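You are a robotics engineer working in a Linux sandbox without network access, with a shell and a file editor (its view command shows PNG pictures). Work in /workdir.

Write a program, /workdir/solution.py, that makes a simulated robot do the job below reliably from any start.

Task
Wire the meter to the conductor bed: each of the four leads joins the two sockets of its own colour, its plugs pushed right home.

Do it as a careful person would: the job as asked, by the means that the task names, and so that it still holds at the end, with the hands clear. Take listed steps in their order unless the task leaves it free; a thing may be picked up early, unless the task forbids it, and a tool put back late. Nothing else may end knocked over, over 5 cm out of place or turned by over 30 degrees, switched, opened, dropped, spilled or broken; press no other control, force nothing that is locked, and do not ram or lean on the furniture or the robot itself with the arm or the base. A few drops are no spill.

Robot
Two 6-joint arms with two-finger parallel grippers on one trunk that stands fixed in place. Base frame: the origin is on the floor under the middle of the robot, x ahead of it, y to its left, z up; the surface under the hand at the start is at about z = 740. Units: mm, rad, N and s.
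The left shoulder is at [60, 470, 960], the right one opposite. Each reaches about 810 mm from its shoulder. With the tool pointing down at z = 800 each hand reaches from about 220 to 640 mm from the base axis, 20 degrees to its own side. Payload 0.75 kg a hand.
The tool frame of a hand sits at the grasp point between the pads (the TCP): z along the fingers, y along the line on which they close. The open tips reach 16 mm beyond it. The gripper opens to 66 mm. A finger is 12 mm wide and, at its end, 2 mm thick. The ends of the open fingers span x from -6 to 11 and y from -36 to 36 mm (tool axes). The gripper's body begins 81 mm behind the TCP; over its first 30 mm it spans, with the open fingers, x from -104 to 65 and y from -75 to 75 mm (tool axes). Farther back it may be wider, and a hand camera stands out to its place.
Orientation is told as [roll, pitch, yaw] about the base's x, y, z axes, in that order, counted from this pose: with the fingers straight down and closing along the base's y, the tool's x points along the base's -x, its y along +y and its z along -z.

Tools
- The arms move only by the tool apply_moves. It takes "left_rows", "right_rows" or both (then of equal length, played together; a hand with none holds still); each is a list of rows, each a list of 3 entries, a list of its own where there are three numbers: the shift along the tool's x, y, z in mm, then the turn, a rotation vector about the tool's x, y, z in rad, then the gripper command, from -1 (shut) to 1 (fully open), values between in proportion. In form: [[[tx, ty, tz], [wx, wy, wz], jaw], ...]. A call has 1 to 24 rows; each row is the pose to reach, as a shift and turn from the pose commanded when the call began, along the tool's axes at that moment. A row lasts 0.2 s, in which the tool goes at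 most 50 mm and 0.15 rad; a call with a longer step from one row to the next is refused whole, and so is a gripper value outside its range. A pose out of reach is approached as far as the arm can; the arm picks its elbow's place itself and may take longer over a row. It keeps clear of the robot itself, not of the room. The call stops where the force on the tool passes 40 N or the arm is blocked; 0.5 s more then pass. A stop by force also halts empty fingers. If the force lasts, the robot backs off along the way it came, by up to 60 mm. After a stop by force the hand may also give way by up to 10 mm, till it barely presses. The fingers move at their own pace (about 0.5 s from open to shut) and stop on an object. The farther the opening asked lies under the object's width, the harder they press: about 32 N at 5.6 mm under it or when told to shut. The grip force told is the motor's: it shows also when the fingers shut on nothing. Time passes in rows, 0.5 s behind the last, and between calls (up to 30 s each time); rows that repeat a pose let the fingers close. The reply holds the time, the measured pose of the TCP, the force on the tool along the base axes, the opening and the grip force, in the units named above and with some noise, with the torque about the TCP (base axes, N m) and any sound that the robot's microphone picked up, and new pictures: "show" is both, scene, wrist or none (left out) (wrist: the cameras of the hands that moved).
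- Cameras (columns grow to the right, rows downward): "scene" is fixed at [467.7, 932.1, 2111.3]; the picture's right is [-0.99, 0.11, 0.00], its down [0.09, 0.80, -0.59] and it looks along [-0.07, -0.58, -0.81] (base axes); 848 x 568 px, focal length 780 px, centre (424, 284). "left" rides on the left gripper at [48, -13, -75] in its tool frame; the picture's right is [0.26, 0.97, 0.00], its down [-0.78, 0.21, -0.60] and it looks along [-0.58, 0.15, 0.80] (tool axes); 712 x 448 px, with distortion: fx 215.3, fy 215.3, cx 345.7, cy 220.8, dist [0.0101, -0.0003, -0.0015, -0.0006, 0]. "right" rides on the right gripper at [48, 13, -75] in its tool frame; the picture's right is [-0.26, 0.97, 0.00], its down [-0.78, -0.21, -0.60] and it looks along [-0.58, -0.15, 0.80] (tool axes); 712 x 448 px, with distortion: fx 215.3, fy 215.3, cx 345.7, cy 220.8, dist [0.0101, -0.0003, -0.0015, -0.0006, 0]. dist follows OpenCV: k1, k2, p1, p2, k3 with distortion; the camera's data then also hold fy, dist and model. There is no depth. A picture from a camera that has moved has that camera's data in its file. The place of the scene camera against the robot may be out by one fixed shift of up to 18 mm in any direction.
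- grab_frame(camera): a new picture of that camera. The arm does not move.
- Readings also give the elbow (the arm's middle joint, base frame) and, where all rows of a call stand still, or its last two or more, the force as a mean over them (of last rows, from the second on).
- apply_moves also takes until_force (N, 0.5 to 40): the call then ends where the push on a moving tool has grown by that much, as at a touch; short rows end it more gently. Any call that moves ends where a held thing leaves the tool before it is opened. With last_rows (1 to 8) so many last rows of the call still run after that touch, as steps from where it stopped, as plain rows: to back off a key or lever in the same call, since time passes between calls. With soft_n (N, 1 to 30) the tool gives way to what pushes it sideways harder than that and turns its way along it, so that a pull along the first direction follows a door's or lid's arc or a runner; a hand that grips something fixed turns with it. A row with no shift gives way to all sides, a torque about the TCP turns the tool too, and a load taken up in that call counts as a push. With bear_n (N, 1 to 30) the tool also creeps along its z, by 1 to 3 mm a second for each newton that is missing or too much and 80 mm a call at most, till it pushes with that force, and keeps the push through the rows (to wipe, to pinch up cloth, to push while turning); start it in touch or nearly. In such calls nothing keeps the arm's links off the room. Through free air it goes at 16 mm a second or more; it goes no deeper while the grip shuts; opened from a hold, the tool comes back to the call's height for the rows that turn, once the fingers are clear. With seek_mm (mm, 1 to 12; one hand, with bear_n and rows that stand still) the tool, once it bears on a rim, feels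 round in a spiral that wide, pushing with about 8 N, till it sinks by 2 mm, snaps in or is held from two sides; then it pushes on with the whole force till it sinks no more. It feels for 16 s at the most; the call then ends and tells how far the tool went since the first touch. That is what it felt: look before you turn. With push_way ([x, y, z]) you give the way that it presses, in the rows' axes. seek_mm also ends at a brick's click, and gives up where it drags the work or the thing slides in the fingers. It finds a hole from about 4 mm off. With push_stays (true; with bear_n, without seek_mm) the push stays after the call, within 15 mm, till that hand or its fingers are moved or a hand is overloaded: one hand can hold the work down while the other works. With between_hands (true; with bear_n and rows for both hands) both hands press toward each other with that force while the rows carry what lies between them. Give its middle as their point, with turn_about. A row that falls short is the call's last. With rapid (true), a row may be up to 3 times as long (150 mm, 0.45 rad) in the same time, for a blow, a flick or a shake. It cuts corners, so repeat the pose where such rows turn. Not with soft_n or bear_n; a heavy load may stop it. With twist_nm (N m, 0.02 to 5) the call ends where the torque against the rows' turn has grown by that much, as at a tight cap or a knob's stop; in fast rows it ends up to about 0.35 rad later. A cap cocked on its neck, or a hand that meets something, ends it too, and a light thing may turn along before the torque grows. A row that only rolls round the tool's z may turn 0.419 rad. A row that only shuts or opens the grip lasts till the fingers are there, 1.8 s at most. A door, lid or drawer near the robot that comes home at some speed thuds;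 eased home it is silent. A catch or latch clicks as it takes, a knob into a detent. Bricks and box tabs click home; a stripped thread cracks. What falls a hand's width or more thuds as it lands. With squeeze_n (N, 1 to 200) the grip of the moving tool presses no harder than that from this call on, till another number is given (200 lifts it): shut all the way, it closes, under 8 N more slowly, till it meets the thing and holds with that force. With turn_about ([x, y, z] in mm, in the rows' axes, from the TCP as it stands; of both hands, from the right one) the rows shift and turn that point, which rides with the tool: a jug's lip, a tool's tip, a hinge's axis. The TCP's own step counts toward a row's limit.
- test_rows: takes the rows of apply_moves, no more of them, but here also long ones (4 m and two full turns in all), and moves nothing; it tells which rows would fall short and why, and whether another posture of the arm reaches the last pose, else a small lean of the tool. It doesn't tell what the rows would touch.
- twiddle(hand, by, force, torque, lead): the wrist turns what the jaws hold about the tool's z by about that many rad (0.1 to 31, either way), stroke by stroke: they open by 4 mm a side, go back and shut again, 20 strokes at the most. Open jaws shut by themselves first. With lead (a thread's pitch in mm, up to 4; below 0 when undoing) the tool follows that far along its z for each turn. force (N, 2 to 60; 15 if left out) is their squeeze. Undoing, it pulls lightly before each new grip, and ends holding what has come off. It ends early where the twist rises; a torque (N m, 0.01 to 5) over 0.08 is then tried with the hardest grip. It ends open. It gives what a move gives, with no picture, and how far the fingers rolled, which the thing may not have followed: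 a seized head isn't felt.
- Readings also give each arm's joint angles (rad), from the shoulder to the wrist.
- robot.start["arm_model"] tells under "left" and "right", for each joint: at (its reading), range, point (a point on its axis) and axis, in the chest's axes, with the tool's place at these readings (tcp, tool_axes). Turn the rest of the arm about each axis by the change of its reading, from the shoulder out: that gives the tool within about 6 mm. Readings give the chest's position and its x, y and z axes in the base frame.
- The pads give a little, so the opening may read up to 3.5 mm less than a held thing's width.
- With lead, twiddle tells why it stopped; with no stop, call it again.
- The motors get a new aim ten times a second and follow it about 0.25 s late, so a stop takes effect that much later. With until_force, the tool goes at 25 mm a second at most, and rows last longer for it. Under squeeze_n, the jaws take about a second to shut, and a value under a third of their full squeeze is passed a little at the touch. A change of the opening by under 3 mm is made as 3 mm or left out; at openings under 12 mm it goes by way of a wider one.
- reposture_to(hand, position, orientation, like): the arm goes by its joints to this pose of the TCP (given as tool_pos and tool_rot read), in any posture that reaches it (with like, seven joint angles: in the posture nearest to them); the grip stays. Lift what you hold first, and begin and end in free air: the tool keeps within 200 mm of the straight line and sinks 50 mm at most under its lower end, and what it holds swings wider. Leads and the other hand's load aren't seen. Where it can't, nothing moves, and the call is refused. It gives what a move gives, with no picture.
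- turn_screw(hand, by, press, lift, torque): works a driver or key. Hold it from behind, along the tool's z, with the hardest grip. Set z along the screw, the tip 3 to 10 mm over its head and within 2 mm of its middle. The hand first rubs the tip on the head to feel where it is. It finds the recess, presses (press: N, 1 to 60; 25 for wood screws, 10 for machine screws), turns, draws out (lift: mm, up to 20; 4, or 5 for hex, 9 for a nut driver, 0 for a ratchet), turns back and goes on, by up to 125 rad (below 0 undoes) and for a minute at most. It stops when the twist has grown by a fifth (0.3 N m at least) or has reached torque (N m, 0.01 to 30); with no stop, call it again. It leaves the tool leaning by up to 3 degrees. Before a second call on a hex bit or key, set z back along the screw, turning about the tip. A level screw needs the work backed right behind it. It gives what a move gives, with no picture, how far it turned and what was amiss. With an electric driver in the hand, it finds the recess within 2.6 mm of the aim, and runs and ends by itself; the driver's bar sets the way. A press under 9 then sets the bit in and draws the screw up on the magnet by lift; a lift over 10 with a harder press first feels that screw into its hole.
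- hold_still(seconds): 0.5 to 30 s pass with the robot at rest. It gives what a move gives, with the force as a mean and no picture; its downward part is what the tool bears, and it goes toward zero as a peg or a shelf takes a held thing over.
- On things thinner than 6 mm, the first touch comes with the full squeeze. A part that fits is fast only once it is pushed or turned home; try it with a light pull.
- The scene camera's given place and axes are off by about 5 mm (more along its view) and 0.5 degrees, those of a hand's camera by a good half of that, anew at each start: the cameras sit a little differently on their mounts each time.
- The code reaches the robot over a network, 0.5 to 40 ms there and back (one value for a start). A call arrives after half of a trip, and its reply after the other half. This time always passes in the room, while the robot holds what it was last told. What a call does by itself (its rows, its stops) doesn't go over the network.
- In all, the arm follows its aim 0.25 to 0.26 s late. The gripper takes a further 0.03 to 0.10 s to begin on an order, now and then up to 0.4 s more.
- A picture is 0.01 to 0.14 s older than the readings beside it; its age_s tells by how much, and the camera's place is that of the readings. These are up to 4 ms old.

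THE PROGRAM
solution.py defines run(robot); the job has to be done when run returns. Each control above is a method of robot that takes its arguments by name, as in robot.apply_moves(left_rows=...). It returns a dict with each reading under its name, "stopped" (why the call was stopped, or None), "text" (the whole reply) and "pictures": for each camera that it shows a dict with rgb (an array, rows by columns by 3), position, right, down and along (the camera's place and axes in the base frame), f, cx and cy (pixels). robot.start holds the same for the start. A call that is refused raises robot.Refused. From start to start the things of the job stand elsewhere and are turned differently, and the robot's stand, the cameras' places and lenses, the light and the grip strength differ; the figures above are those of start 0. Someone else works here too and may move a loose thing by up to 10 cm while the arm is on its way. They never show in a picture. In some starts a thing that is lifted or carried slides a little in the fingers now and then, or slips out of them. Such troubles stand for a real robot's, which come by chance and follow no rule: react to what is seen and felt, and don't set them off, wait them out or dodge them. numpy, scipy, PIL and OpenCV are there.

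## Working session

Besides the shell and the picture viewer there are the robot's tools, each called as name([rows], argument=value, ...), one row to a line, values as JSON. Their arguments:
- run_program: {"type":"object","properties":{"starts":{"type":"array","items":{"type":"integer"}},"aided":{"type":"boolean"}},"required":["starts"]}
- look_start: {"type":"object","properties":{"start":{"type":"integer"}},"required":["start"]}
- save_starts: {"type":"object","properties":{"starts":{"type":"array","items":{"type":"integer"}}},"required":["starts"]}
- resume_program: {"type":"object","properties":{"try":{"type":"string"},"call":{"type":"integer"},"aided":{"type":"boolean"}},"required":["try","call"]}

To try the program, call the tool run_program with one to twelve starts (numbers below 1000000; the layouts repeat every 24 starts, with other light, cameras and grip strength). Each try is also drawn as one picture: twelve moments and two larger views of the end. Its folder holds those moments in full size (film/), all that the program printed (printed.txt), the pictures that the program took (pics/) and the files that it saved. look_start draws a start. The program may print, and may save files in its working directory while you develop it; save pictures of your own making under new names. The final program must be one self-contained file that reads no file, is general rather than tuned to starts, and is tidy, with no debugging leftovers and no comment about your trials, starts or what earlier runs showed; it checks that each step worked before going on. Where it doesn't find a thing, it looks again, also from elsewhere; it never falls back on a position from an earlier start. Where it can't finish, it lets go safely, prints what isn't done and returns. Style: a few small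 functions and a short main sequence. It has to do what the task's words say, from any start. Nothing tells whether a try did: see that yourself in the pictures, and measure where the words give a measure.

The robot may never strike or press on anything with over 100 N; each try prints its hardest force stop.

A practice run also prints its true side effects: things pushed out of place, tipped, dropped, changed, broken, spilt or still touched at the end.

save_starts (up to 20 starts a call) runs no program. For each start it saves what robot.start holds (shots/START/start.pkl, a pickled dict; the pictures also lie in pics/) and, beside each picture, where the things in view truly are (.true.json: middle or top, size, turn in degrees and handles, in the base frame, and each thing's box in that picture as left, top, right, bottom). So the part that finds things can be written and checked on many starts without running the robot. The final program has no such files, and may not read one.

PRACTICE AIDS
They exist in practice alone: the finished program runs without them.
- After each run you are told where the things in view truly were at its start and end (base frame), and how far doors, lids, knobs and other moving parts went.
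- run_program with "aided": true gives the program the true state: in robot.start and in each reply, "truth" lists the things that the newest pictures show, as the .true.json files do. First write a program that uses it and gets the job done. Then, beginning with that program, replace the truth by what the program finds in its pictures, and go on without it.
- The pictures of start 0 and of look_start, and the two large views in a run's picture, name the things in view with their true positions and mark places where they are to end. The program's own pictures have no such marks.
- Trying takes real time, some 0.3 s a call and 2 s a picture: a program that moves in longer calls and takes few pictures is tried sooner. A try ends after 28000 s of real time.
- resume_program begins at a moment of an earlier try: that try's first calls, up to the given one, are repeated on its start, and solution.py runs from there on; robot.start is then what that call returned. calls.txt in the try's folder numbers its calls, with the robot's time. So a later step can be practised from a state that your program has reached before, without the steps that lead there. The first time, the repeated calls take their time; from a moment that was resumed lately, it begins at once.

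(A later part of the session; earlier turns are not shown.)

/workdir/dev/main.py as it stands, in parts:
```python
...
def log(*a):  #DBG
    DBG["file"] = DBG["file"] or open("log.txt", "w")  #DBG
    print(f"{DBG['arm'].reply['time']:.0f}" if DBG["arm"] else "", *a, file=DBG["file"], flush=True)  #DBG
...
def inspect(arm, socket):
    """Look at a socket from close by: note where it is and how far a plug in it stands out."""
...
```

run_program(starts=[0,1,2,3], aided=true)

```text
start 0: the program ran to its end; ended at 609 s after 313 calls; force stops 4, the hardest at 40 N; side effects: none; picture: runs/019_start0/film.png
truly, at the start (base frame, mm): blue meter lead middle [406.0, 169.0, 743.0]; blue banana plug middle [389.0, 11.0, 746.0], turned 97.0 degrees; blue banana plug middle [443.0, 14.0, 746.0], turned 143.0 degrees; red meter lead middle [227.0, 230.0, 743.0]; red banana plug middle [222.0, 70.0, 746.0], turned 69.0 degrees; red banana plug middle [276.0, 78.0, 746.0], turned 88.0 degrees; black meter lead middle [337.0, -324.0, 744.0]; black banana plug middle [412.0, -182.0, 746.0], turned 54.0 degrees; black banana plug middle [453.0, -215.0, 746.0], turned -171.0 degrees; yellow meter lead middle [335.0, -230.0, 744.0]; yellow banana plug middle [249.0, -94.0, 746.0], turned -153.0 degrees; yellow banana plug middle [300.0, -77.0, 746.0], turned -158.0 degrees
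truly, at the end (base frame, mm): blue meter lead middle [369.0, -124.0, 758.0]; blue banana plug middle [517.0, -230.0, 782.0], turned 86.0 degrees; blue banana plug middle [517.0, -25.0, 782.0], turned 91.0 degrees; red meter lead middle [457.0, 253.0, 762.0]; red banana plug middle [515.0, 330.0, 782.0], turned -90.0 degrees; red banana plug middle [517.0, 75.0, 782.0], turned -85.0 degrees; black meter lead middle [394.0, -198.0, 758.0]; black banana plug middle [510.0, -330.0, 781.0], turned 102.0 degrees; black banana plug middle [517.0, -75.0, 782.0], turned 109.0 degrees; yellow meter lead middle [421.0, -126.0, 753.0]; yellow banana plug middle [285.0, -112.0, 746.0], turned 107.0 degrees; yellow banana plug middle [517.0, 25.0, 782.0], turned -90.0 degrees
gaps [('red', 2.9), ('yellow', None), ('red', 3.6), ('yellow', 0.7), ('blue', 4.7), ('black', 2.3), ('black', None), ('blue', 2.1)]

start 1: the program ran to its end; ended at 614 s after 351 calls; force stops 4, the hardest at 40 N; side effects: none; picture: runs/019_start1/film.png
truly, at the start (base frame, mm): blue meter lead middle [289.0, 219.0, 747.0]; blue banana plug middle [351.0, 76.0, 746.0], turned -44.0 degrees; blue banana plug middle [396.0, 105.0, 746.0], turned 179.0 degrees; red meter lead middle [333.0, 289.0, 743.0]; red banana plug middle [245.0, 155.0, 746.0], turned 38.0 degrees; red banana plug middle [295.0, 134.0, 746.0], turned 131.0 degrees; black meter lead middle [433.0, -275.0, 743.0]; black banana plug middle [353.0, -148.0, 746.0], turned -3.0 degrees; black banana plug middle [397.0, -116.0, 746.0], turned -102.0 degrees; yellow meter lead middle [234.0, -146.0, 743.0]; yellow banana plug middle [247.0, 13.0, 746.0], turned -78.0 degrees; yellow banana plug middle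 [299.0, -1.0, 746.0], turned -44.0 degrees
truly, at the end (base frame, mm): blue meter lead middle [377.0, -131.0, 777.0]; blue banana plug middle [467.0, -180.0, 782.0], turned -32.0 degrees; blue banana plug middle [467.0, 25.0, 782.0], turned 92.0 degrees; red meter lead middle [310.0, 239.0, 750.0]; red banana plug middle [231.0, 124.0, 746.0], turned 17.0 degrees; red banana plug middle [467.0, 125.0, 782.0], turned -89.0 degrees; black meter lead middle [324.0, -138.0, 758.0]; black banana plug middle [467.0, -25.0, 782.0], turned -97.0 degrees; black banana plug middle [460.0, -280.0, 781.0], turned 98.0 degrees; yellow meter lead middle [296.0, -28.0, 750.0]; yellow banana plug middle [225.0, 92.0, 746.0], turned -18.0 degrees; yellow banana plug middle [467.0, 75.0, 782.0], turned -89.0 degrees
gaps [('red', 2.0), ('yellow', 4.8), ('blue', 5.1), ('black', 2.0), ('black', None), ('blue', 1.6), ('yellow', None)]

start 2: the program ran to its end; ended at 601 s after 289 calls; force stops 2, the hardest at 40 N; side effects: none; picture: runs/019_start2/film.png
truly, at the start (base frame, mm): blue meter lead middle [362.0, 174.0, 743.0]; blue banana plug middle [391.0, 20.0, 746.0], turned 3.0 degrees; blue banana plug middle [444.0, 35.0, 746.0], turned 110.0 degrees; red meter lead middle [310.0, 139.0, 743.0]; red banana plug middle [230.0, 1.0, 746.0], turned -19.0 degrees; red banana plug middle [280.0, -16.0, 746.0], turned -13.0 degrees; black meter lead middle [419.0, -278.0, 743.0]; black banana plug middle [360.0, -130.0, 746.0], turned -33.0 degrees; black banana plug middle [412.0, -119.0, 746.0], turned -121.0 degrees; yellow meter lead middle [303.0, -247.0, 743.0]; yellow banana plug middle [244.0, -99.0, 746.0], turned -52.0 degrees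; yellow banana plug middle [297.0, -88.0, 746.0], turned -18.0 degrees
truly, at the end (base frame, mm): blue meter lead middle [366.0, -120.0, 757.0]; blue banana plug middle [517.0, -230.0, 782.0], turned 122.0 degrees; blue banana plug middle [510.0, -24.0, 781.0], turned 91.0 degrees; red meter lead middle [449.0, 249.0, 761.0]; red banana plug middle [517.0, 330.0, 782.0], turned -86.0 degrees; red banana plug middle [517.0, 75.0, 782.0], turned 89.0 degrees; black meter lead middle [449.0, -250.0, 759.0]; black banana plug middle [508.0, -329.0, 782.0], turned 95.0 degrees; black banana plug middle [517.0, -75.0, 782.0], turned -88.0 degrees; yellow meter lead middle [382.0, -106.0, 751.0]; yellow banana plug middle [517.0, 25.0, 782.0], turned -89.0 degrees
gaps [('red', 3.8), ('yellow', None), ('red', 6.1), ('yellow', 1.3), ('blue', 9.9), ('black', 5.1), ('black', None), ('blue', 3.8)]

start 3: the program ran to its end; ended at 624 s after 342 calls; force stops 10, the hardest at 40 N; side effects: none; picture: runs/019_start3/film.png
truly, at the start (base frame, mm): blue meter lead middle [401.0, 284.0, 743.0]; blue banana plug middle [460.0, 128.0, 746.0], turned 86.0 degrees; blue banana plug middle [502.0, 172.0, 746.0], turned 45.0 degrees; red meter lead middle [387.0, 348.0, 744.0]; red banana plug middle [393.0, 189.0, 746.0], turned -78.0 degrees; red banana plug middle [432.0, 197.0, 746.0], turned -162.0 degrees; black meter lead middle [361.0, -154.0, 743.0]; black banana plug middle [369.0, 9.0, 746.0], turned -69.0 degrees; black banana plug middle [418.0, -15.0, 746.0], turned -169.0 degrees; yellow meter lead middle [278.0, -336.0, 743.0]; yellow banana plug middle [271.0, -177.0, 746.0], turned -71.0 degrees; yellow banana plug middle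 [324.0, -184.0, 746.0], turned 179.0 degrees
truly, at the end (base frame, mm): blue meter lead middle [435.0, -51.0, 775.0]; blue banana plug middle [517.0, -25.0, 782.0], turned 91.0 degrees; blue banana plug middle [517.0, -230.0, 782.0], turned -95.0 degrees; red meter lead middle [426.0, 136.0, 767.0]; red banana plug middle [517.0, 75.0, 782.0], turned -112.0 degrees; red banana plug middle [517.0, 330.0, 782.0], turned -88.0 degrees; black meter lead middle [425.0, 10.0, 769.0]; black banana plug middle [416.0, 83.0, 747.0], turned 5.0 degrees; black banana plug middle [517.0, -75.0, 782.0], turned -99.0 degrees; yellow meter lead middle [424.0, -122.0, 754.0]; yellow banana plug middle [236.0, -182.0, 746.0], turned -97.0 degrees; yellow banana plug middle [517.0, 25.0, 782.0], turned -89.0 degrees
gaps [('red', 6.0), ('yellow', None), ('red', 3.2), ('yellow', -0.1), ('blue', 6.1), ('black', 2.2), ('black', None), ('blue', 2.1)]
```

```bash
cd /workdir; cat > dev/show.sh <<'E'
#!/bin/bash
# show.sh run [pattern]
grep -E "${2:-JOB|SETB|STOP|enter|press|home|lay down|inspect.*seated \[}" /workdir/runs/$1/log.txt | sed -E 's/array\(//g; s/\]\)/]/g; s/ +/ /g; s/\[ /[/g; s/stopped in row//; s/\(the readings are.*one//; s/; the commanded pose is now the measured one//' | cut -c1-${3:-200}
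E
chmod +x dev/show.sh; dev/show.sh 019_start0
```

```text
48 JOB right black [462.93 -198.91 746.2 ] -> [522.21 -73.6 783.54]
55 inspect right black [522.21 -73.6 783.54] seated [492.75 -63.74 821.84 -0.04 -0.01 7.74 0.27 0.53] ring ([520.57, -63.12, 788.31], [1. , -0.01, 0.01], [1. , 1. , -0.12]) 
80 enter [0. -1.] [0.42 0.74 -0.95] [4.14 -0.4 -1.15] [9.49 -0.93 -1.17] [12.02 -1.31 -1.42] [-26.4, -11.7, 0.9] ([513.0, -76.0, 782.0], 90)
81 press 22 [16.66 -1.58 -1.06] [-26.6, -7.6, 0.4] snap ([517.0, -76.0, 782.0], 89)
84 home [16.63 -0.06 -0.82] 31.8 ([517.0, -76.0, 782.0], 90)
88 inspect right black [520.38 -63.69 786.83] seated [520.8 -62.86 787.65 0.01 0.02 0.25 1. 0.81] ring None ([517.0, -76.0, 782.0], 90)
93 JOB right black [465.62 -153.39 746.2 ] -> [521.4 -317.15 786.07]
119 enter [0. -1.] [2.41 0.34 -0.52] [3.59 -2.05 -0.53] [4.53 -1.35 -0.53] [6.69 -1.3 0.21] [-13.9, -0.5, -1.7] ([505.0, -330.0, 783.0], 87)
121 press 22 [8.44 -1.6 0.62] [-16.5, 0.8, -2.2] None ([506.0, -330.0, 784.0], 86)
122 press 25 [10.67 -1.48 1.07] [-21.1, -2.8, -3.5] None ([509.0, -331.0, 784.0], 85)
124 press 28 [11.47 -1.64 0.87] [-29.1, -2.6, 1.6] None ([509.0, -331.0, 784.0], 85)
125 press 31 [11.67 -1.73 0.86] [-32.4, -2.8, 0.5] None ([509.0, -330.0, 784.0], 85)
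127 press 34 [12.27 -1.82 0.95] [-34.9, -1.5, 2.5] None ([510.0, -330.0, 784.0], 85)
129 home [11.96 -0.6 0.85] 32.1 ([510.0, -330.0, 783.0], 86)
133 inspect right black [520.49 -317.78 785.56] seated [515.22 -317.68 785.19 -0.05 0.03 9.28 1. 0.73] ring None ([510.0, -330.0, 781.0], 92)
135 inspect right black [524.48 -318.12 785.49] seated [504.24 -312.84 800.17 -0.01 0.04 13.27 0.43 0.79] ring ([522.34, -317.81, 786.58], [1. , -0.02, -0. ], [0.74, 0.75, -0.09]) 
140 JOB left blue [446.85 4.45 746.2 ] -> [523.14 -23.74 783.21]
174 enter [0. -1.] [-0.75 -1.17 -1.25] [-0.38 -1.35 -1.27] [3.9 -0.51 -0.12] [8.35 0.41 1.25] [-17.4, 1.2, 2.3] ([510.0, -24.0, 782.0], 89)
176 press 22 [10.35 -0.36 1.32] [-30.1, 15.6, 1.8] None ([512.0, -25.0, 783.0], 88)
177 press 25 [15.25 -0.41 1.69] [-20.3, 3.3, -0.4] snap ([517.0, -25.0, 783.0], 88)
180 home [15.19 -0.8 0.97] 32.5 ([517.0, -25.0, 782.0], 90)
184 inspect left blue [523.83 -23. 782.44] seated [519.68 -23.87 783.02 0.02 -0.03 3.36 0.88 1. ] ring None ([517.0, -25.0, 782.0], 90)
185 inspect left blue [523.03 -23.81 782.9 ] seated [520.4 -23.68 783.46 0.02 -0.03 1.54 0.98 0.98] ring None ([517.0, -25.0, 782.0], 90)
191 JOB right blue [423.64 -53.9 746.2 ] -> [522.67 -218.01 785.9 ]
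222 enter [0. -1.] [0.1 0.29 -2.64] [0.28 -0.22 -2.81] [1.32 -0.95 -1.94] [7.58 -1.42 0.5 ] [-14.7, -1.3, -1.3] ([508.0, -230.0, 783.0], 88)
224 press 22 [9.81 -1.87 0.67] [-18.7, 2.4, 2.7] None ([510.0, -230.0, 783.0], 87)
225 press 25 [10.21 -2.08 0.67] [-27.0, -1.1, 3.5] None ([511.0, -230.0, 783.0], 87)
227 press 28 [10.52 -2.15 0.47] [-33.6, -6.0, 2.4] None ([511.0, -230.0, 783.0], 87)
228 press 31 [11.45 -2.34 0.64] [-33.2, -2.8, 6.2] None ([511.0, -230.0, 783.0], 87)
230 press 34 [11.85 -2.54 0.64] [-33.6, -1.3, 3.8] None ([512.0, -230.0, 783.0], 87)
232 home [11.41 -0.75 0.37] 31.6 ([512.0, -230.0, 783.0], 88)
236 inspect right blue [521.62 -218.13 785.68] seated [515.53 -218.12 785.8 -0.03 -0.01 8.61 0.98 0.99] ring None ([512.0, -230.0, 782.0], 91)
237 inspect right blue [524.14 -218.38 785.69] seated [515.25 -217.82 786.69 -0.03 -0. 6.96 1. 0.98] ring None ([512.0, -230.0, 782.0], 91)
243 press 22 [14.64 -2.12 2.78] [-20.3, -3.4, -0.1] snap ([517.0, -230.0, 783.0], 88)
245 home [14.62 -0.78 2.66] 31.6 ([517.0, -230.0, 782.0], 89)
249 inspect right blue [522.21 -218.03 786.68] seated [520.22 -218.22 786.01 -0.03 -0. 3.63 0.88 1. ] ring None ([517.0, -230.0, 782.0], 90)
254 JOB right yellow [301.09 -70.57 746.2 ] -> [524.03 26.19 782.39]
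290 enter [0. -1.] [0.79 0.2 0.08] [4.55 -0.59 -0.07] [5.78 -1.31 0.22] [8.93 -2.08 0.98] [-23.6, -10.3, 0.1] ([509.0, 24.0, 783.0], 86)
291 press 22 [9.69 -1.67 1.06] [-26.2, -11.0, 1.2] None ([510.0, 24.0, 783.0], 86)
293 press 25 [10.07 -1.43 0.95] [-24.7, -8.6, 3.4] None ([510.0, 25.0, 783.0], 85)
294 STOP  3 (right hand): the force on the tool passed its limit at 40 N  [492.7 31.6 796.9]
294 press 28 [9.97 0.26 -0.16] [10.7, 13.6, 1.0] None ([510.0, 25.0, 783.0], 88)
295 STOP  5 (right hand): the force on the tool passed its limit at 40 N  [493.5 32.2 795.7]
295 press 31 [10.77 0.64 -1.45] [9.7, 13.5, 1.6] None ([511.0, 25.0, 782.0], 90)
296 STOP  4 (right hand): the force on the tool passed its limit at 40 N  [495.3 32.7 795.2]
296 press 34 [12.59 0.88 -1.95] [10.5, 11.3, 2.0] None ([513.0, 26.0, 782.0], 91)
299 home [12.61 0.87 -1.71] 32.2 ([512.0, 25.0, 782.0], 91)
303 inspect right yellow [519.87 34.75 787.76] seated [514.67 35.92 787.52 -0.01 -0. 6.7 0.98 0.98] ring None ([512.0, 25.0, 782.0], 90)
305 inspect right yellow [521.37 35.87 787.51] seated [514.6 36.03 787.44 -0.01 0. 6.57 1. 0.95] ring None ([512.0, 25.0, 782.0], 90)
310 press 22 [9.87 -2.16 0.1 ] [-23.6, -10.5, 1.4] None ([513.0, 25.0, 782.0], 90)
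312 press 25 [13.96 -2.82 1.2 ] [-23.2, -9.7, 0.7] snap ([517.0, 25.0, 783.0], 88)
315 home [14.2 -0.98 1.29] 32.1 ([517.0, 25.0, 782.0], 90)
319 inspect right yellow [521.17 35.97 787.44] seated [518.91 36.16 786.76 -0.03 -0.01 3.35 0.92 0.98] ring None ([517.0, 25.0, 782.0], 90)
324 JOB left red [290.21 97.08 746.2 ] -> [523. 76.06 783.19]
356 enter [0. -1.] [0.89 -0.19 -0.03] [3.77 -0.44 0.57] [7.62 -0.32 1.22] [9.79 -0.63 1.15] [-24.1, 7.5, 2.3] ([511.0, 75.0, 783.0], 88)
358 press 22 [10.65 -0.72 0.8 ] [-23.3, 4.4, 1.8] None ([512.0, 75.0, 783.0], 88)
359 press 25 [10.94 -0.7 0.77] [-28.1, 7.3, 1.8] None ([512.0, 75.0, 783.0], 88)
360 press 28 [15.68 -1.18 1.25] [-26.1, 6.7, -1.1] snap ([517.0, 75.0, 783.0], 88)
363 home [15.56 -1.21 1.32] 32.5 ([517.0, 75.0, 783.0], 88)
367 inspect left red [523.03 76.92 782.6 ] seated [521.4 76.35 783.65 0.02 -0.03 1.24 0.96 0.99] ring None ([517.0, 75.0, 782.0], 90)
372 JOB left red [219.84 55.84 746.2 ] -> [523.01 331.56 783.42]
402 enter [0. -1.] [-3.48 -0.29 -5.41] [-3.38 -0.29 -5.49] [1. -0.34 -3.68] [1.78 -0.35 -3.27] [-18.6, 0.3, 0.9] ([506.0, 331.0, 779.0], 98)
410 enter [0. -1.] [0.12 -0.67 -2.18] [1.02 -0.72 -2.17] [5.14 -1.36 0.6 ] [7.49 -1.54 1.98] [-16.6, 1.6, 2.7] ([512.0, 330.0, 782.0], 91)
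411 press 22 [8.79 -1.69 3.05] [-24.7, 1.9, 1.5] None ([513.0, 330.0, 782.0], 89)
413 press 25 [10.41 -2.13 3.75] [-23.4, -0.1, 0.5] None ([514.0, 330.0, 783.0], 88)
414 press 28 [11.3 -2.2 3.91] [-32.6, 4.1, -0.1] None ([515.0, 330.0, 783.0], 88)
416 press 31 [12.29 -2.51 4.14] [-31.0, 2.1, 0.5] None ([515.0, 330.0, 783.0], 88)
417 press 34 [14.77 -2.37 5.06] [-31.7, 1.5, -0.7] None ([515.0, 330.0, 783.0], 88)
420 home [14.76 -2.33 5.06] 31.7 ([515.0, 330.0, 782.0], 88)
424 inspect left red [524.02 332.31 782.83] seated [519.59 331.19 784. 0.02 -0.02 3.31 0.96 1. ] ring None ([515.0, 330.0, 782.0], 90)
425 inspect left red [522.9 331.27 783.94] seated [520.18 331.05 783.89 0.02 -0.02 2.55 0.98 1. ] ring None ([515.0, 330.0, 782.0], 90)
430 JOB right black [554.65 -361.12 746.2 ] -> [522.34 -317.81 786.58]
442 SETBACK the plug is not where it was seen
452 JOB right black [555.41 -361.65 746.2 ] -> [522.34 -317.81 786.58]
463 SETBACK the plug is not where it was seen
473 JOB right black [554.65 -360.65 746.2 ] -> [522.34 -317.81 786.58]
486 STOP  8 (right hand): the force on the tool passed its limit at 40 N  [516.4 -327.3 792.5]
486 SETBACK the move was stopped
497 JOB right black [555.01 -360.86 746.2 ] -> [522.34 -317.81 786.58]
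508 SETBACK the plug is not where it was seen
518 JOB right black [554.47 -360.97 746.2 ] -> [522.34 -317.81 786.58]
528 SETBACK the plug is not where it was seen
538 JOB right black [553.17 -355.02 746.2 ] -> [522.34 -317.81 786.58]
549 SETBACK the plug is not where it was seen
559 JOB right black [555.26 -361.21 746.2 ] -> [522.34 -317.81 786.58]
569 SETBACK the plug is not where it was seen
583 inspect right black [522.34 -317.81 786.58] seated [516.42 -317.93 784.68 -0.04 0.05 29.47 0.67 0.78] ring ([521.62, -317.46, 786.91], [1. , -0.02, 0. ], [0.74, 0.71, -0.09]) 
585 inspect right blue [523.85 -218.33 786. ] seated [521.25 -218.11 785.9 -0.03 -0. 2.13 0.96 1. ] ring None ([517.0, -230.0, 782.0], 90)
587 inspect right black [521.05 -62.86 787.65] seated [520.25 -62.76 786.81 -0.01 0.01 2.3 0.98 0.83] ring None ([517.0, -75.0, 782.0], 90)
589 inspect right blue [521.95 -23.65 783.41] seated [518.08 -13.63 787.49 -0.02 -0.03 4.67 0.96 0.99] ring None ([517.0, -25.0, 782.0], 90)
598 inspect left yellow [522.25 36.06 786.73] seated [522.55 26.38 783.36 0.01 0. 0.66 1. 0.99] ring None ([517.0, 25.0, 782.0], 90)
600 inspect left red [522.65 76.38 783.61] seated [519.44 76.2 783.48 0.01 -0.02 3.62 0.84 1. ] ring None ([517.0, 75.0, 782.0], 90)
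604 inspect left red [522.73 331.11 783.84] seated [520.32 331.27 783.58 0.02 -0.02 2.92 0.96 1. ] ring None ([515.0, 330.0, 782.0], 90)
```

View /workdir/runs/019_start0/film.png

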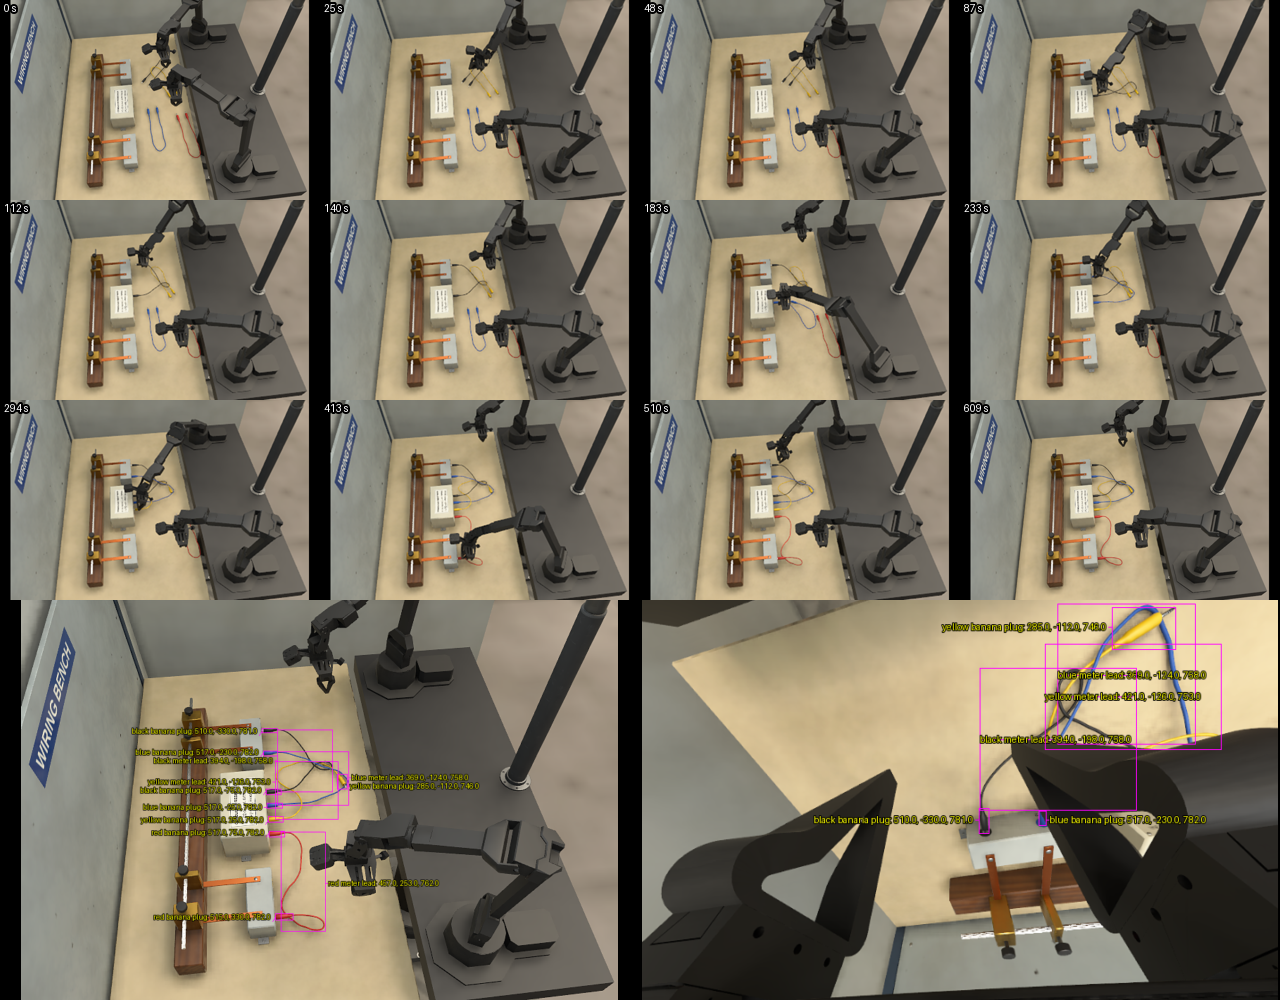

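```bash
cd /workdir && for s in 1 2; do echo == $s; dev/show.sh 019_start$s "JOB|SETB|STOP|enter|press|home|lay down" 170; done
```

```text
== 1
84 JOB left blue [393.28 89.18 746.2 ] -> [471.5 37.06 777.64]
115 enter [0. -1.] [-0.4 -0.8 -0.32] [-0.14 -1.19 -0.42] [-0. -1.57 -0.72] [-13.2, -1.8, 5.8] ([451.0, 28.0, 781.0], 91)
122 enter [0.5 -2.5] [-0.11 0.5 -2.15] [0.02 -0.19 -2.66] [0.17 -0.41 -2.69] [-20.9, 10.2, 4.5] ([451.0, 29.0, 779.0], 90)
128 enter [1.5 0. ] [-0.43 0.69 0.37] [-0.27 0.37 0.2 ] [0.25 0.05 0.13] [-10.4, -5.7, 4.3] ([451.0, 30.0, 782.0], 90)
134 enter [0. 3.] [-0.87 -0.65 3.94] [-0.48 -1.45 3.81] [-0.12 -1.83 3.7 ] [-14.4, 0.0, 5.4] ([451.0, 28.0, 785.0], 91)
146 enter [0. -1.] [0.88 -1.04 -0.82] [1.65 -2.35 -0.76] [4.73 -3.91 -0.56] [11.3 -5.24 -0.49] [-6.5, -11.3, 1.1] ([461.0, 26.0, 782.0], 91)
148 press 22 [16.93 -6.23 -0.8 ] [-14.7, -3.5, 0.6] snap ([467.0, 25.0, 782.0], 91)
150 home [16.41 -5.88 -0.67] 32.3 ([467.0, 25.0, 782.0], 91)
159 JOB right black [341.09 -137.15 746.2 ] -> [472.11 -14.81 778.52]
198 enter [0. -1.] [1.02 1.39 -0.63] [3.45 1.47 -0.62] [6.6 1.69 -0.48] [10.84 1.9 -0.3 ] [-13.0, 2.5, 0.6] ([460.0, -26.0, 782.0], 89)
199 press 22 [11.84 2.1 -0.4 ] [-24.3, -8.4, 0.8] None ([461.0, -26.0, 782.0], 89)
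201 press 25 [14.85 2.5 -0.26] [-23.1, -7.9, -2.4] None ([464.0, -25.0, 782.0], 89)
202 press 28 [17.99 3.14 -0.56] [-26.0, -9.1, 1.8] snap ([467.0, -25.0, 782.0], 89)
205 home [17.6 2.64 0.01] 31.9 ([467.0, -25.0, 782.0], 90)
214 JOB right black [443.7 -105.63 746.2 ] -> [469.89 -287.97 782.4 ]
239 enter [0. -1.] [0.91 0.37 -1.03] [2.03 0.33 -0.65] [5.2 2.65 0.28] [8.67 2.59 0.51] [-15.3, -2.4, -2.3] ([458.0, -280.0, 783.0], 87)
241 press 22 [11.24 2.69 0.56] [-21.9, -2.7, -0.6] None ([460.0, -280.0, 783.0], 86)
242 press 25 [11.41 2.78 0.39] [-30.6, -4.9, 2.7] None ([460.0, -280.0, 783.0], 86)
244 press 28 [11.51 2.92 0.39] [-29.3, -2.1, 2.4] None ([460.0, -280.0, 783.0], 86)
245 press 31 [11.7 2.96 0.29] [-30.0, 0.2, 3.1] None ([460.0, -280.0, 783.0], 86)
247 press 34 [11.98 3.16 0.08] [-33.1, -0.9, 1.8] None ([461.0, -280.0, 783.0], 86)
249 home [11.68 3.09 0.52] 31.3 ([461.0, -280.0, 783.0], 87)
260 JOB right blue [363.6 88.77 746.2 ] -> [471.81 -186.98 781.48]
284 enter [0. -1.] [-1.04 1.18 -0.8 ] [-0.98 1.33 -0.87] [-0.59 1.54 -0.97] [-21.0, -6.2, 6.1] ([451.0, -181.0, 782.0], 86)
291 enter [-0.5 -3. ] [-0.64 0.25 -4.87] [-0.36 0.5 -5.27] [-0.09 0.42 -5.37] [-21.0, -5.6, 4.3] ([451.0, -182.0, 777.0], 86)
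297 enter [-1. -2.5] [-0.74 -0.72 -3.43] [-0.58 -0.46 -3.87] [-0.43 -0.4 -4.14] [-21.0, -7.0, 2.8] ([451.0, -183.0, 778.0], 86)
303 enter [-1. 0.5] [-1.16 -1.26 -0.93] [-0.94 -1.2 -1.13] [-0.85 -1.16 -1.5 ] [-17.7, -1.8, 5.0] ([451.0, -183.0, 781.0], 86)
313 enter [0. -1.] [-1.14 0.78 -1.45] [-0.94 0.86 -1.72] [-0.75 0.88 -1.99] [-15.9, -2.1, 2.4] ([451.0, -181.0, 779.0], 88)
321 enter [0. 1.] [-0.27 1.19 0.92] [1.96 1.66 1.62] [4.09 1.89 1.32] [7.73 2.08 1.42] [-17.9, -3.6, 0.7] ([460.0, -181.0, 783.0], 88)
322 press 22 [9.15 1.99 1.12] [-24.6, -4.1, 3.1] None ([461.0, -181.0, 782.0], 89)
324 press 25 [9.89 2.39 1.12] [-26.9, -2.1, 3.0] None ([462.0, -181.0, 783.0], 88)
325 press 28 [10.48 2.61 0.75] [-30.7, -3.4, 3.7] None ([463.0, -181.0, 783.0], 88)
327 press 31 [12.85 2.91 0.85] [-28.2, -2.9, -0.4] None ([465.0, -180.0, 782.0], 88)
328 press 34 [14.86 3.06 0.82] [-34.6, -5.6, 1.4] snap ([467.0, -180.0, 782.0], 89)
331 home [14.48 3.03 1.19] 31.7 ([467.0, -180.0, 782.0], 89)
340 JOB right yellow [301.75 8.64 746.2 ] -> [471.33 89.08 777.35]
369 enter [0. -1.] [-1.83 1.96 -1.39] [-1.7 2.66 -1.67] [-1.57 2.8 -2.17] [-14.3, -3.2, 4.7] ([451.0, 76.0, 779.0], 88)
377 enter [-0.5 -1. ] [-1.47 1.02 0.77] [-0.09 1.05 2.22] [2.76 1.28 1.9 ] [6.95 1.71 2.1 ] [-13.3, 0.1, -0.6] ([460.0, 74.0, 783.0], 88)
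378 press 22 [7.82 2.26 2.01] [-27.8, -18.3, 2.0] None ([461.0, 75.0, 783.0], 87)
379 STOP  3 (right hand): the force on the tool passed its limit at 40 N  [450.1 67.4 797.6]
379 press 25 [7.97 2.3 2.83] [1.7, 2.4, 2.1] None ([461.0, 75.0, 783.0], 87)
380 STOP  4 (right hand): the force on the tool passed its limit at 40 N  [451.3 68.2 797.5]
380 press 28 [9.14 3.03 2.67] [-7.1, -10.8, 2.0] None ([462.0, 75.0, 783.0], 88)
382 STOP  5 (right hand): the force on the tool passed its limit at 40 N  [451.7 68.7 796.5]
382 press 31 [9.61 3.19 1.58] [4.7, 7.6, 1.1] None ([462.0, 76.0, 782.0], 89)
383 STOP  5 (right hand): the force on the tool passed its limit at 40 N  [452.1 69.2 795.9]
383 press 34 [10.03 3.43 0.86] [3.0, 6.1, 3.2] None ([463.0, 76.0, 782.0], 90)
386 home [9.96 3.36 0.62] 32.0 ([463.0, 76.0, 782.0], 90)
397 press 22 [12.37 1.29 0.97] [-19.2, -7.8, 0.4] snap ([467.0, 75.0, 782.0], 90)
400 home [11.98 1.01 2.21] 32.3 ([467.0, 75.0, 782.0], 89)
410 JOB left red [277.31 123.56 746.2 ] -> [471.04 141.57 776.94]
440 enter [0. -1.] [0.48 -0.1 -0.83] [0.8 0.29 -1.09] [1. -0.18 -1.13] [-21.9, 6.9, 4.4] ([451.0, 130.0, 781.0], 90)
446 enter [-0.5 1.5] [0.39 -0.3 0.91] [0.54 -0.6 0.77] [0.7 -0.85 0.61] [-17.9, 4.2, 2.5] ([451.0, 129.0, 783.0], 90)
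452 enter [0. -4.] [0.85 -0.56 -4.1 ] [1.03 -1.17 -4.29] [1.19 -1.31 -4.52] [-14.6, 0.7, 3.9] ([451.0, 129.0, 778.0], 90)
459 enter [1.5 -3.5] [1.12 0.64 -4.06] [1.33 0.38 -4.26] [1.55 0.67 -4.72] [-19.2, 5.1, 3.7] ([451.0, 131.0, 778.0], 89)
469 enter [0. -1.] [1.16 1.17 -1.1 ] [1.32 1.1 -1.37] [1.56 0.82 -1.53] [-21.6, 6.9, 2.6] ([451.0, 130.0, 781.0], 90)
475 enter [-0.5 1. ] [0.7 -0.63 0.6 ] [0.85 -0.78 0.33] [1.04 -1.04 0.2 ] [-17.3, 3.8, 4.0] ([451.0, 128.0, 783.0], 90)
482 enter [-1. -3.] [0.87 -1.3 -3.34] [0.96 -1.73 -3.57] [1.17 -1.86 -3.97] [-16.9, 2.4, 1.8] ([451.0, 128.0, 778.0], 90)
488 enter [1. -4.] [1.18 1.18 -4.07] [1.34 1.13 -4.23] [1.81 1.02 -4.69] [-20.7, 7.5, 3.2] ([451.0, 131.0, 778.0], 90)
498 enter [0. -1.] [-0.29 0.37 -1.97] [-0.19 0. -1.93] [-0.04 -0.37 -1.98] [-23.0, 9.0, 2.8] ([451.0, 130.0, 780.0], 89)
504 enter [0. 1.] [-0.58 0.09 0.37] [-0.53 -0.15 0.07] [-0.28 -0.34 0.01] [-17.9, 3.8, 2.9] ([451.0, 129.0, 782.0], 90)
510 enter [0. -4.5] [-0.43 -1.86 -5.04] [-0.26 -2.18 -5.1 ] [0.39 -2.21 -5.2 ] [-14.0, -0.2, 4.1] ([451.0, 128.0, 776.0], 90)
517 enter [0.5 2.5] [-0.56 0.72 1.77] [-0.43 0.18 1.64] [-0.24 0.04 1.21] [-19.8, 6.1, 1.4] ([451.0, 130.0, 783.0], 90)
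518 SETBACK the pin does not find the socket
534 JOB left red [302.42 -0.5 746.2 ] -> [474.1 143.76 777.49]
562 enter [0. -1.] [0.74 -1.66 -0.93] [0.94 -1.97 -1.03] [4.68 -4.54 -0.16] [7.95 -5.3 -0.15] [-15.1, -0.4, -1.1] ([458.0, 126.0, 782.0], 90)
563 press 22 [10.19 -6.15 -0.09] [-17.6, -4.2, 1.6] None ([460.0, 126.0, 782.0], 90)
564 press 25 [11.42 -6.59 -0.22] [-22.7, 0.4, 2.4] None ([461.0, 126.0, 782.0], 90)
566 press 28 [12.34 -7.13 -0.45] [-32.5, 9.2, 1.1] None ([462.0, 126.0, 782.0], 90)
568 press 31 [17.26 -7.63 0.04] [-30.8, 7.5, -0.3] snap ([467.0, 126.0, 782.0], 90)
570 home [16.89 -7.12 0.14] 32.0 ([467.0, 125.0, 782.0], 90)
== 2
49 JOB left blue [442.3 46.27 746.2 ] -> [526.52 -16.1 776.67]
85 enter [0. -1.] [1.84 0.41 -1.57] [3.63 0.18 -0.88] [5.72 -0.64 -1.28] [7.47 -0.98 -1. ] [-19.8, 5.7, -0.4] ([506.0, -24.0, 783.0], 87)
87 press 22 [10.73 -1.22 -0.43] [-14.2, -1.1, 1.0] None ([509.0, -24.0, 783.0], 86)
88 press 25 [11.38 -1.62 -0.62] [-18.7, 1.6, 2.3] None ([510.0, -25.0, 783.0], 85)
90 press 28 [11.89 -2. -0.76] [-29.7, 14.8, 4.5] None ([510.0, -25.0, 783.0], 85)
91 press 31 [12.44 -2.5 -1.29] [-33.1, 18.1, 3.4] None ([510.0, -25.0, 783.0], 86)
92 STOP  2 (left hand): the force on the tool passed its limit at 40 N  [502.5 -15.1 789.5]
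92 press 34 [11.89 -0.61 -0.7 ] [-10.2, 13.0, 1.4] None ([510.0, -25.0, 783.0], 86)
95 home [12.09 -0.54 -1.06] 33.0 ([510.0, -25.0, 783.0], 87)
105 JOB right black [411.93 -116.13 746.2 ] -> [525.2 -67.66 775.43]
145 enter [0. -1.] [0.74 0.34 -1.55] [1.75 0.1 -1.35] [3.93 2.02 -0.39] [10.01 2.78 0.4 ] [-6.1, 7.8, -2.2] ([510.0, -76.0, 783.0], 87)
147 press 22 [10.6 3.03 0.2 ] [-21.6, -1.4, -0.4] None ([510.0, -76.0, 783.0], 87)
148 press 25 [11.56 3.14 0.16] [-20.1, -0.2, 1.4] None ([511.0, -75.0, 783.0], 88)
150 press 28 [12.56 3.56 0.01] [-28.4, -7.9, 1.2] None ([512.0, -75.0, 783.0], 88)
151 press 31 [16.53 4.11 0.11] [-18.0, -0.9, -3.7] snap ([516.0, -75.0, 783.0], 88)
154 home [17.42 3.04 0.4 ] 33.1 ([517.0, -75.0, 782.0], 88)
166 JOB right blue [403.81 -56.75 746.2 ] -> [523.56 -235. 781.63]
195 enter [0. -1.] [0.17 0.53 -0.01] [2.93 1.38 0.89] [7.72 1.22 0.99] [10.41 1.56 1.02] [-21.6, -2.9, 2.3] ([512.0, -230.0, 782.0], 89)
196 press 22 [14.78 1.88 0.79] [-22.2, -1.5, -1.4] snap ([517.0, -230.0, 782.0], 89)
199 home [14.77 1.48 0.86] 33.1 ([517.0, -230.0, 782.0], 89)
210 press 22 [10.55 1.61 -2.15] [-26.5, -4.8, 2.7] None ([517.0, -230.0, 782.0], 90)
212 press 25 [10.62 1.8 -2.22] [-28.7, -3.3, 3.2] None ([517.0, -230.0, 782.0], 90)
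214 press 28 [10.71 1.7 -2.4 ] [-28.1, -1.2, 2.7] None ([517.0, -230.0, 782.0], 90)
215 press 31 [11.61 1.75 -2.4 ] [-28.5, -0.5, 3.7] None ([517.0, -230.0, 782.0], 90)
217 press 34 [12.62 1.92 -2.5 ] [-31.5, 0.3, 2.2] None ([517.0, -230.0, 782.0], 90)
219 home [12.53 1.3 -2.54] 32.8 ([517.0, -230.0, 782.0], 90)
228 JOB right black [346.15 -88.46 746.2 ] -> [521.63 -334.41 783.64]
239 STOP  1 (right hand): the force on the tool passed its limit at 40 N  [334.2 -102.5 758.8]
256 enter [0. -1.] [0.37 0.49 -0.65] [1.93 0.27 -0.28] [2.77 1.31 -0.45] [6.3 2.6 1.5] [-17.1, -1.4, -1.3] ([506.0, -330.0, 784.0], 86)
258 press 22 [8.53 3.22 2.2 ] [-16.7, -0.3, -0.7] None ([508.0, -330.0, 784.0], 85)
259 press 25 [9.2 3.29 2.63] [-29.7, -3.5, 0.1] None ([508.0, -330.0, 784.0], 84)
261 press 28 [9.36 3.39 2.5 ] [-31.4, -3.0, 0.9] None ([508.0, -330.0, 784.0], 84)
262 press 31 [9.53 3.62 2.31] [-30.6, -0.6, 2.2] None ([509.0, -330.0, 784.0], 84)
264 press 34 [9.62 3.71 2.31] [-33.8, 0.8, 2.5] None ([509.0, -330.0, 784.0], 84)
266 home [9.42 3.17 2.43] 33.1 ([509.0, -330.0, 784.0], 84)
278 JOB right yellow [319.13 -102.47 746.2 ] -> [528.4 35.6 779.86]
312 enter [0. -1.] [-1.54 1.95 -0.35] [-1.44 2.54 -0.59] [5.01 1.44 1.78] [8.96 1.61 2.07] [-8.6, 8.5, -0.3] ([512.0, 25.0, 782.0], 90)
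314 press 22 [14.2 1.79 2.99] [-15.2, 0.3, 0.1] snap ([517.0, 25.0, 782.0], 89)
316 home [14.21 1.36 3. ] 32.9 ([517.0, 25.0, 782.0], 89)
326 JOB right black [377.64 -366.25 746.2 ] -> [521.53 -333.84 783.46]
340 SETBACK the plug is not where it was seen
355 JOB left red [334.35 -101.42 746.2 ] -> [527.79 85.34 779.8 ]
390 enter [0. -1.] [-3.29 -1.89 -1.17] [-3.19 -2.26 -1.27] [-3.1 -2.89 -1.5 ] [-27.2, 14.6, 5.8] ([501.0, 74.0, 780.0], 89)
396 enter [0.5 -0.5] [-3.41 -2.06 -2.63] [-3.33 -2.61 -2.8 ] [-3.26 -3.14 -3.07] [-17.5, 2.8, 5.5] ([501.0, 74.0, 779.0], 89)
404 enter [0.5 -0.5] [0.19 -1.02 1.27] [1. -1.46 1.07] [4.74 -1.53 1.31] [6.56 -2.11 0.94] [-20.5, 3.8, 1.5] ([511.0, 76.0, 782.0], 89)
406 press 22 [7.48 -2.41 0.78] [-22.8, 3.8, 1.5] None ([512.0, 75.0, 782.0], 89)
407 press 25 [12.18 -2.51 0.76] [-23.4, 2.4, -1.3] snap ([517.0, 75.0, 782.0], 89)
410 home [12.43 -1.52 1.07] 32.9 ([517.0, 75.0, 782.0], 89)
419 JOB right black [512.76 -217.49 746.2 ] -> [521.53 -333.84 783.46]
431 SETBACK the plug is not where it was seen
442 JOB right black [377.2 -366.39 746.2 ] -> [521.53 -333.84 783.46]
455 SETBACK the plug is not where it was seen
470 JOB left red [233.68 -13.23 746.2 ] -> [525.93 340.42 780.09]
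510 enter [0. -1.] [-1.52 -1.13 -1.54] [-0.69 -1.2 -1.38] [5.83 -0.9 0.39] [8.55 -1.08 0.56] [-20.7, 3.2, 0.2] ([512.0, 330.0, 783.0], 89)
512 press 22 [11.56 -1.52 0.27] [-21.0, 2.3, -0.3] None ([515.0, 330.0, 782.0], 89)
513 press 25 [13.79 -1.86 0.15] [-29.2, 1.8, 2.7] snap ([517.0, 330.0, 782.0], 89)
516 home [13.48 -0.78 0.39] 33.0 ([517.0, 330.0, 782.0], 89)
526 JOB right black [513.82 -218. 746.2 ] -> [521.53 -333.84 783.46]
540 SETBACK the plug is not where it was seen
552 JOB right blue [540.09 -18.97 746.2 ] -> [525.75 -15.82 778.3 ]
561 SETBACK the plug is not where it was seen
```

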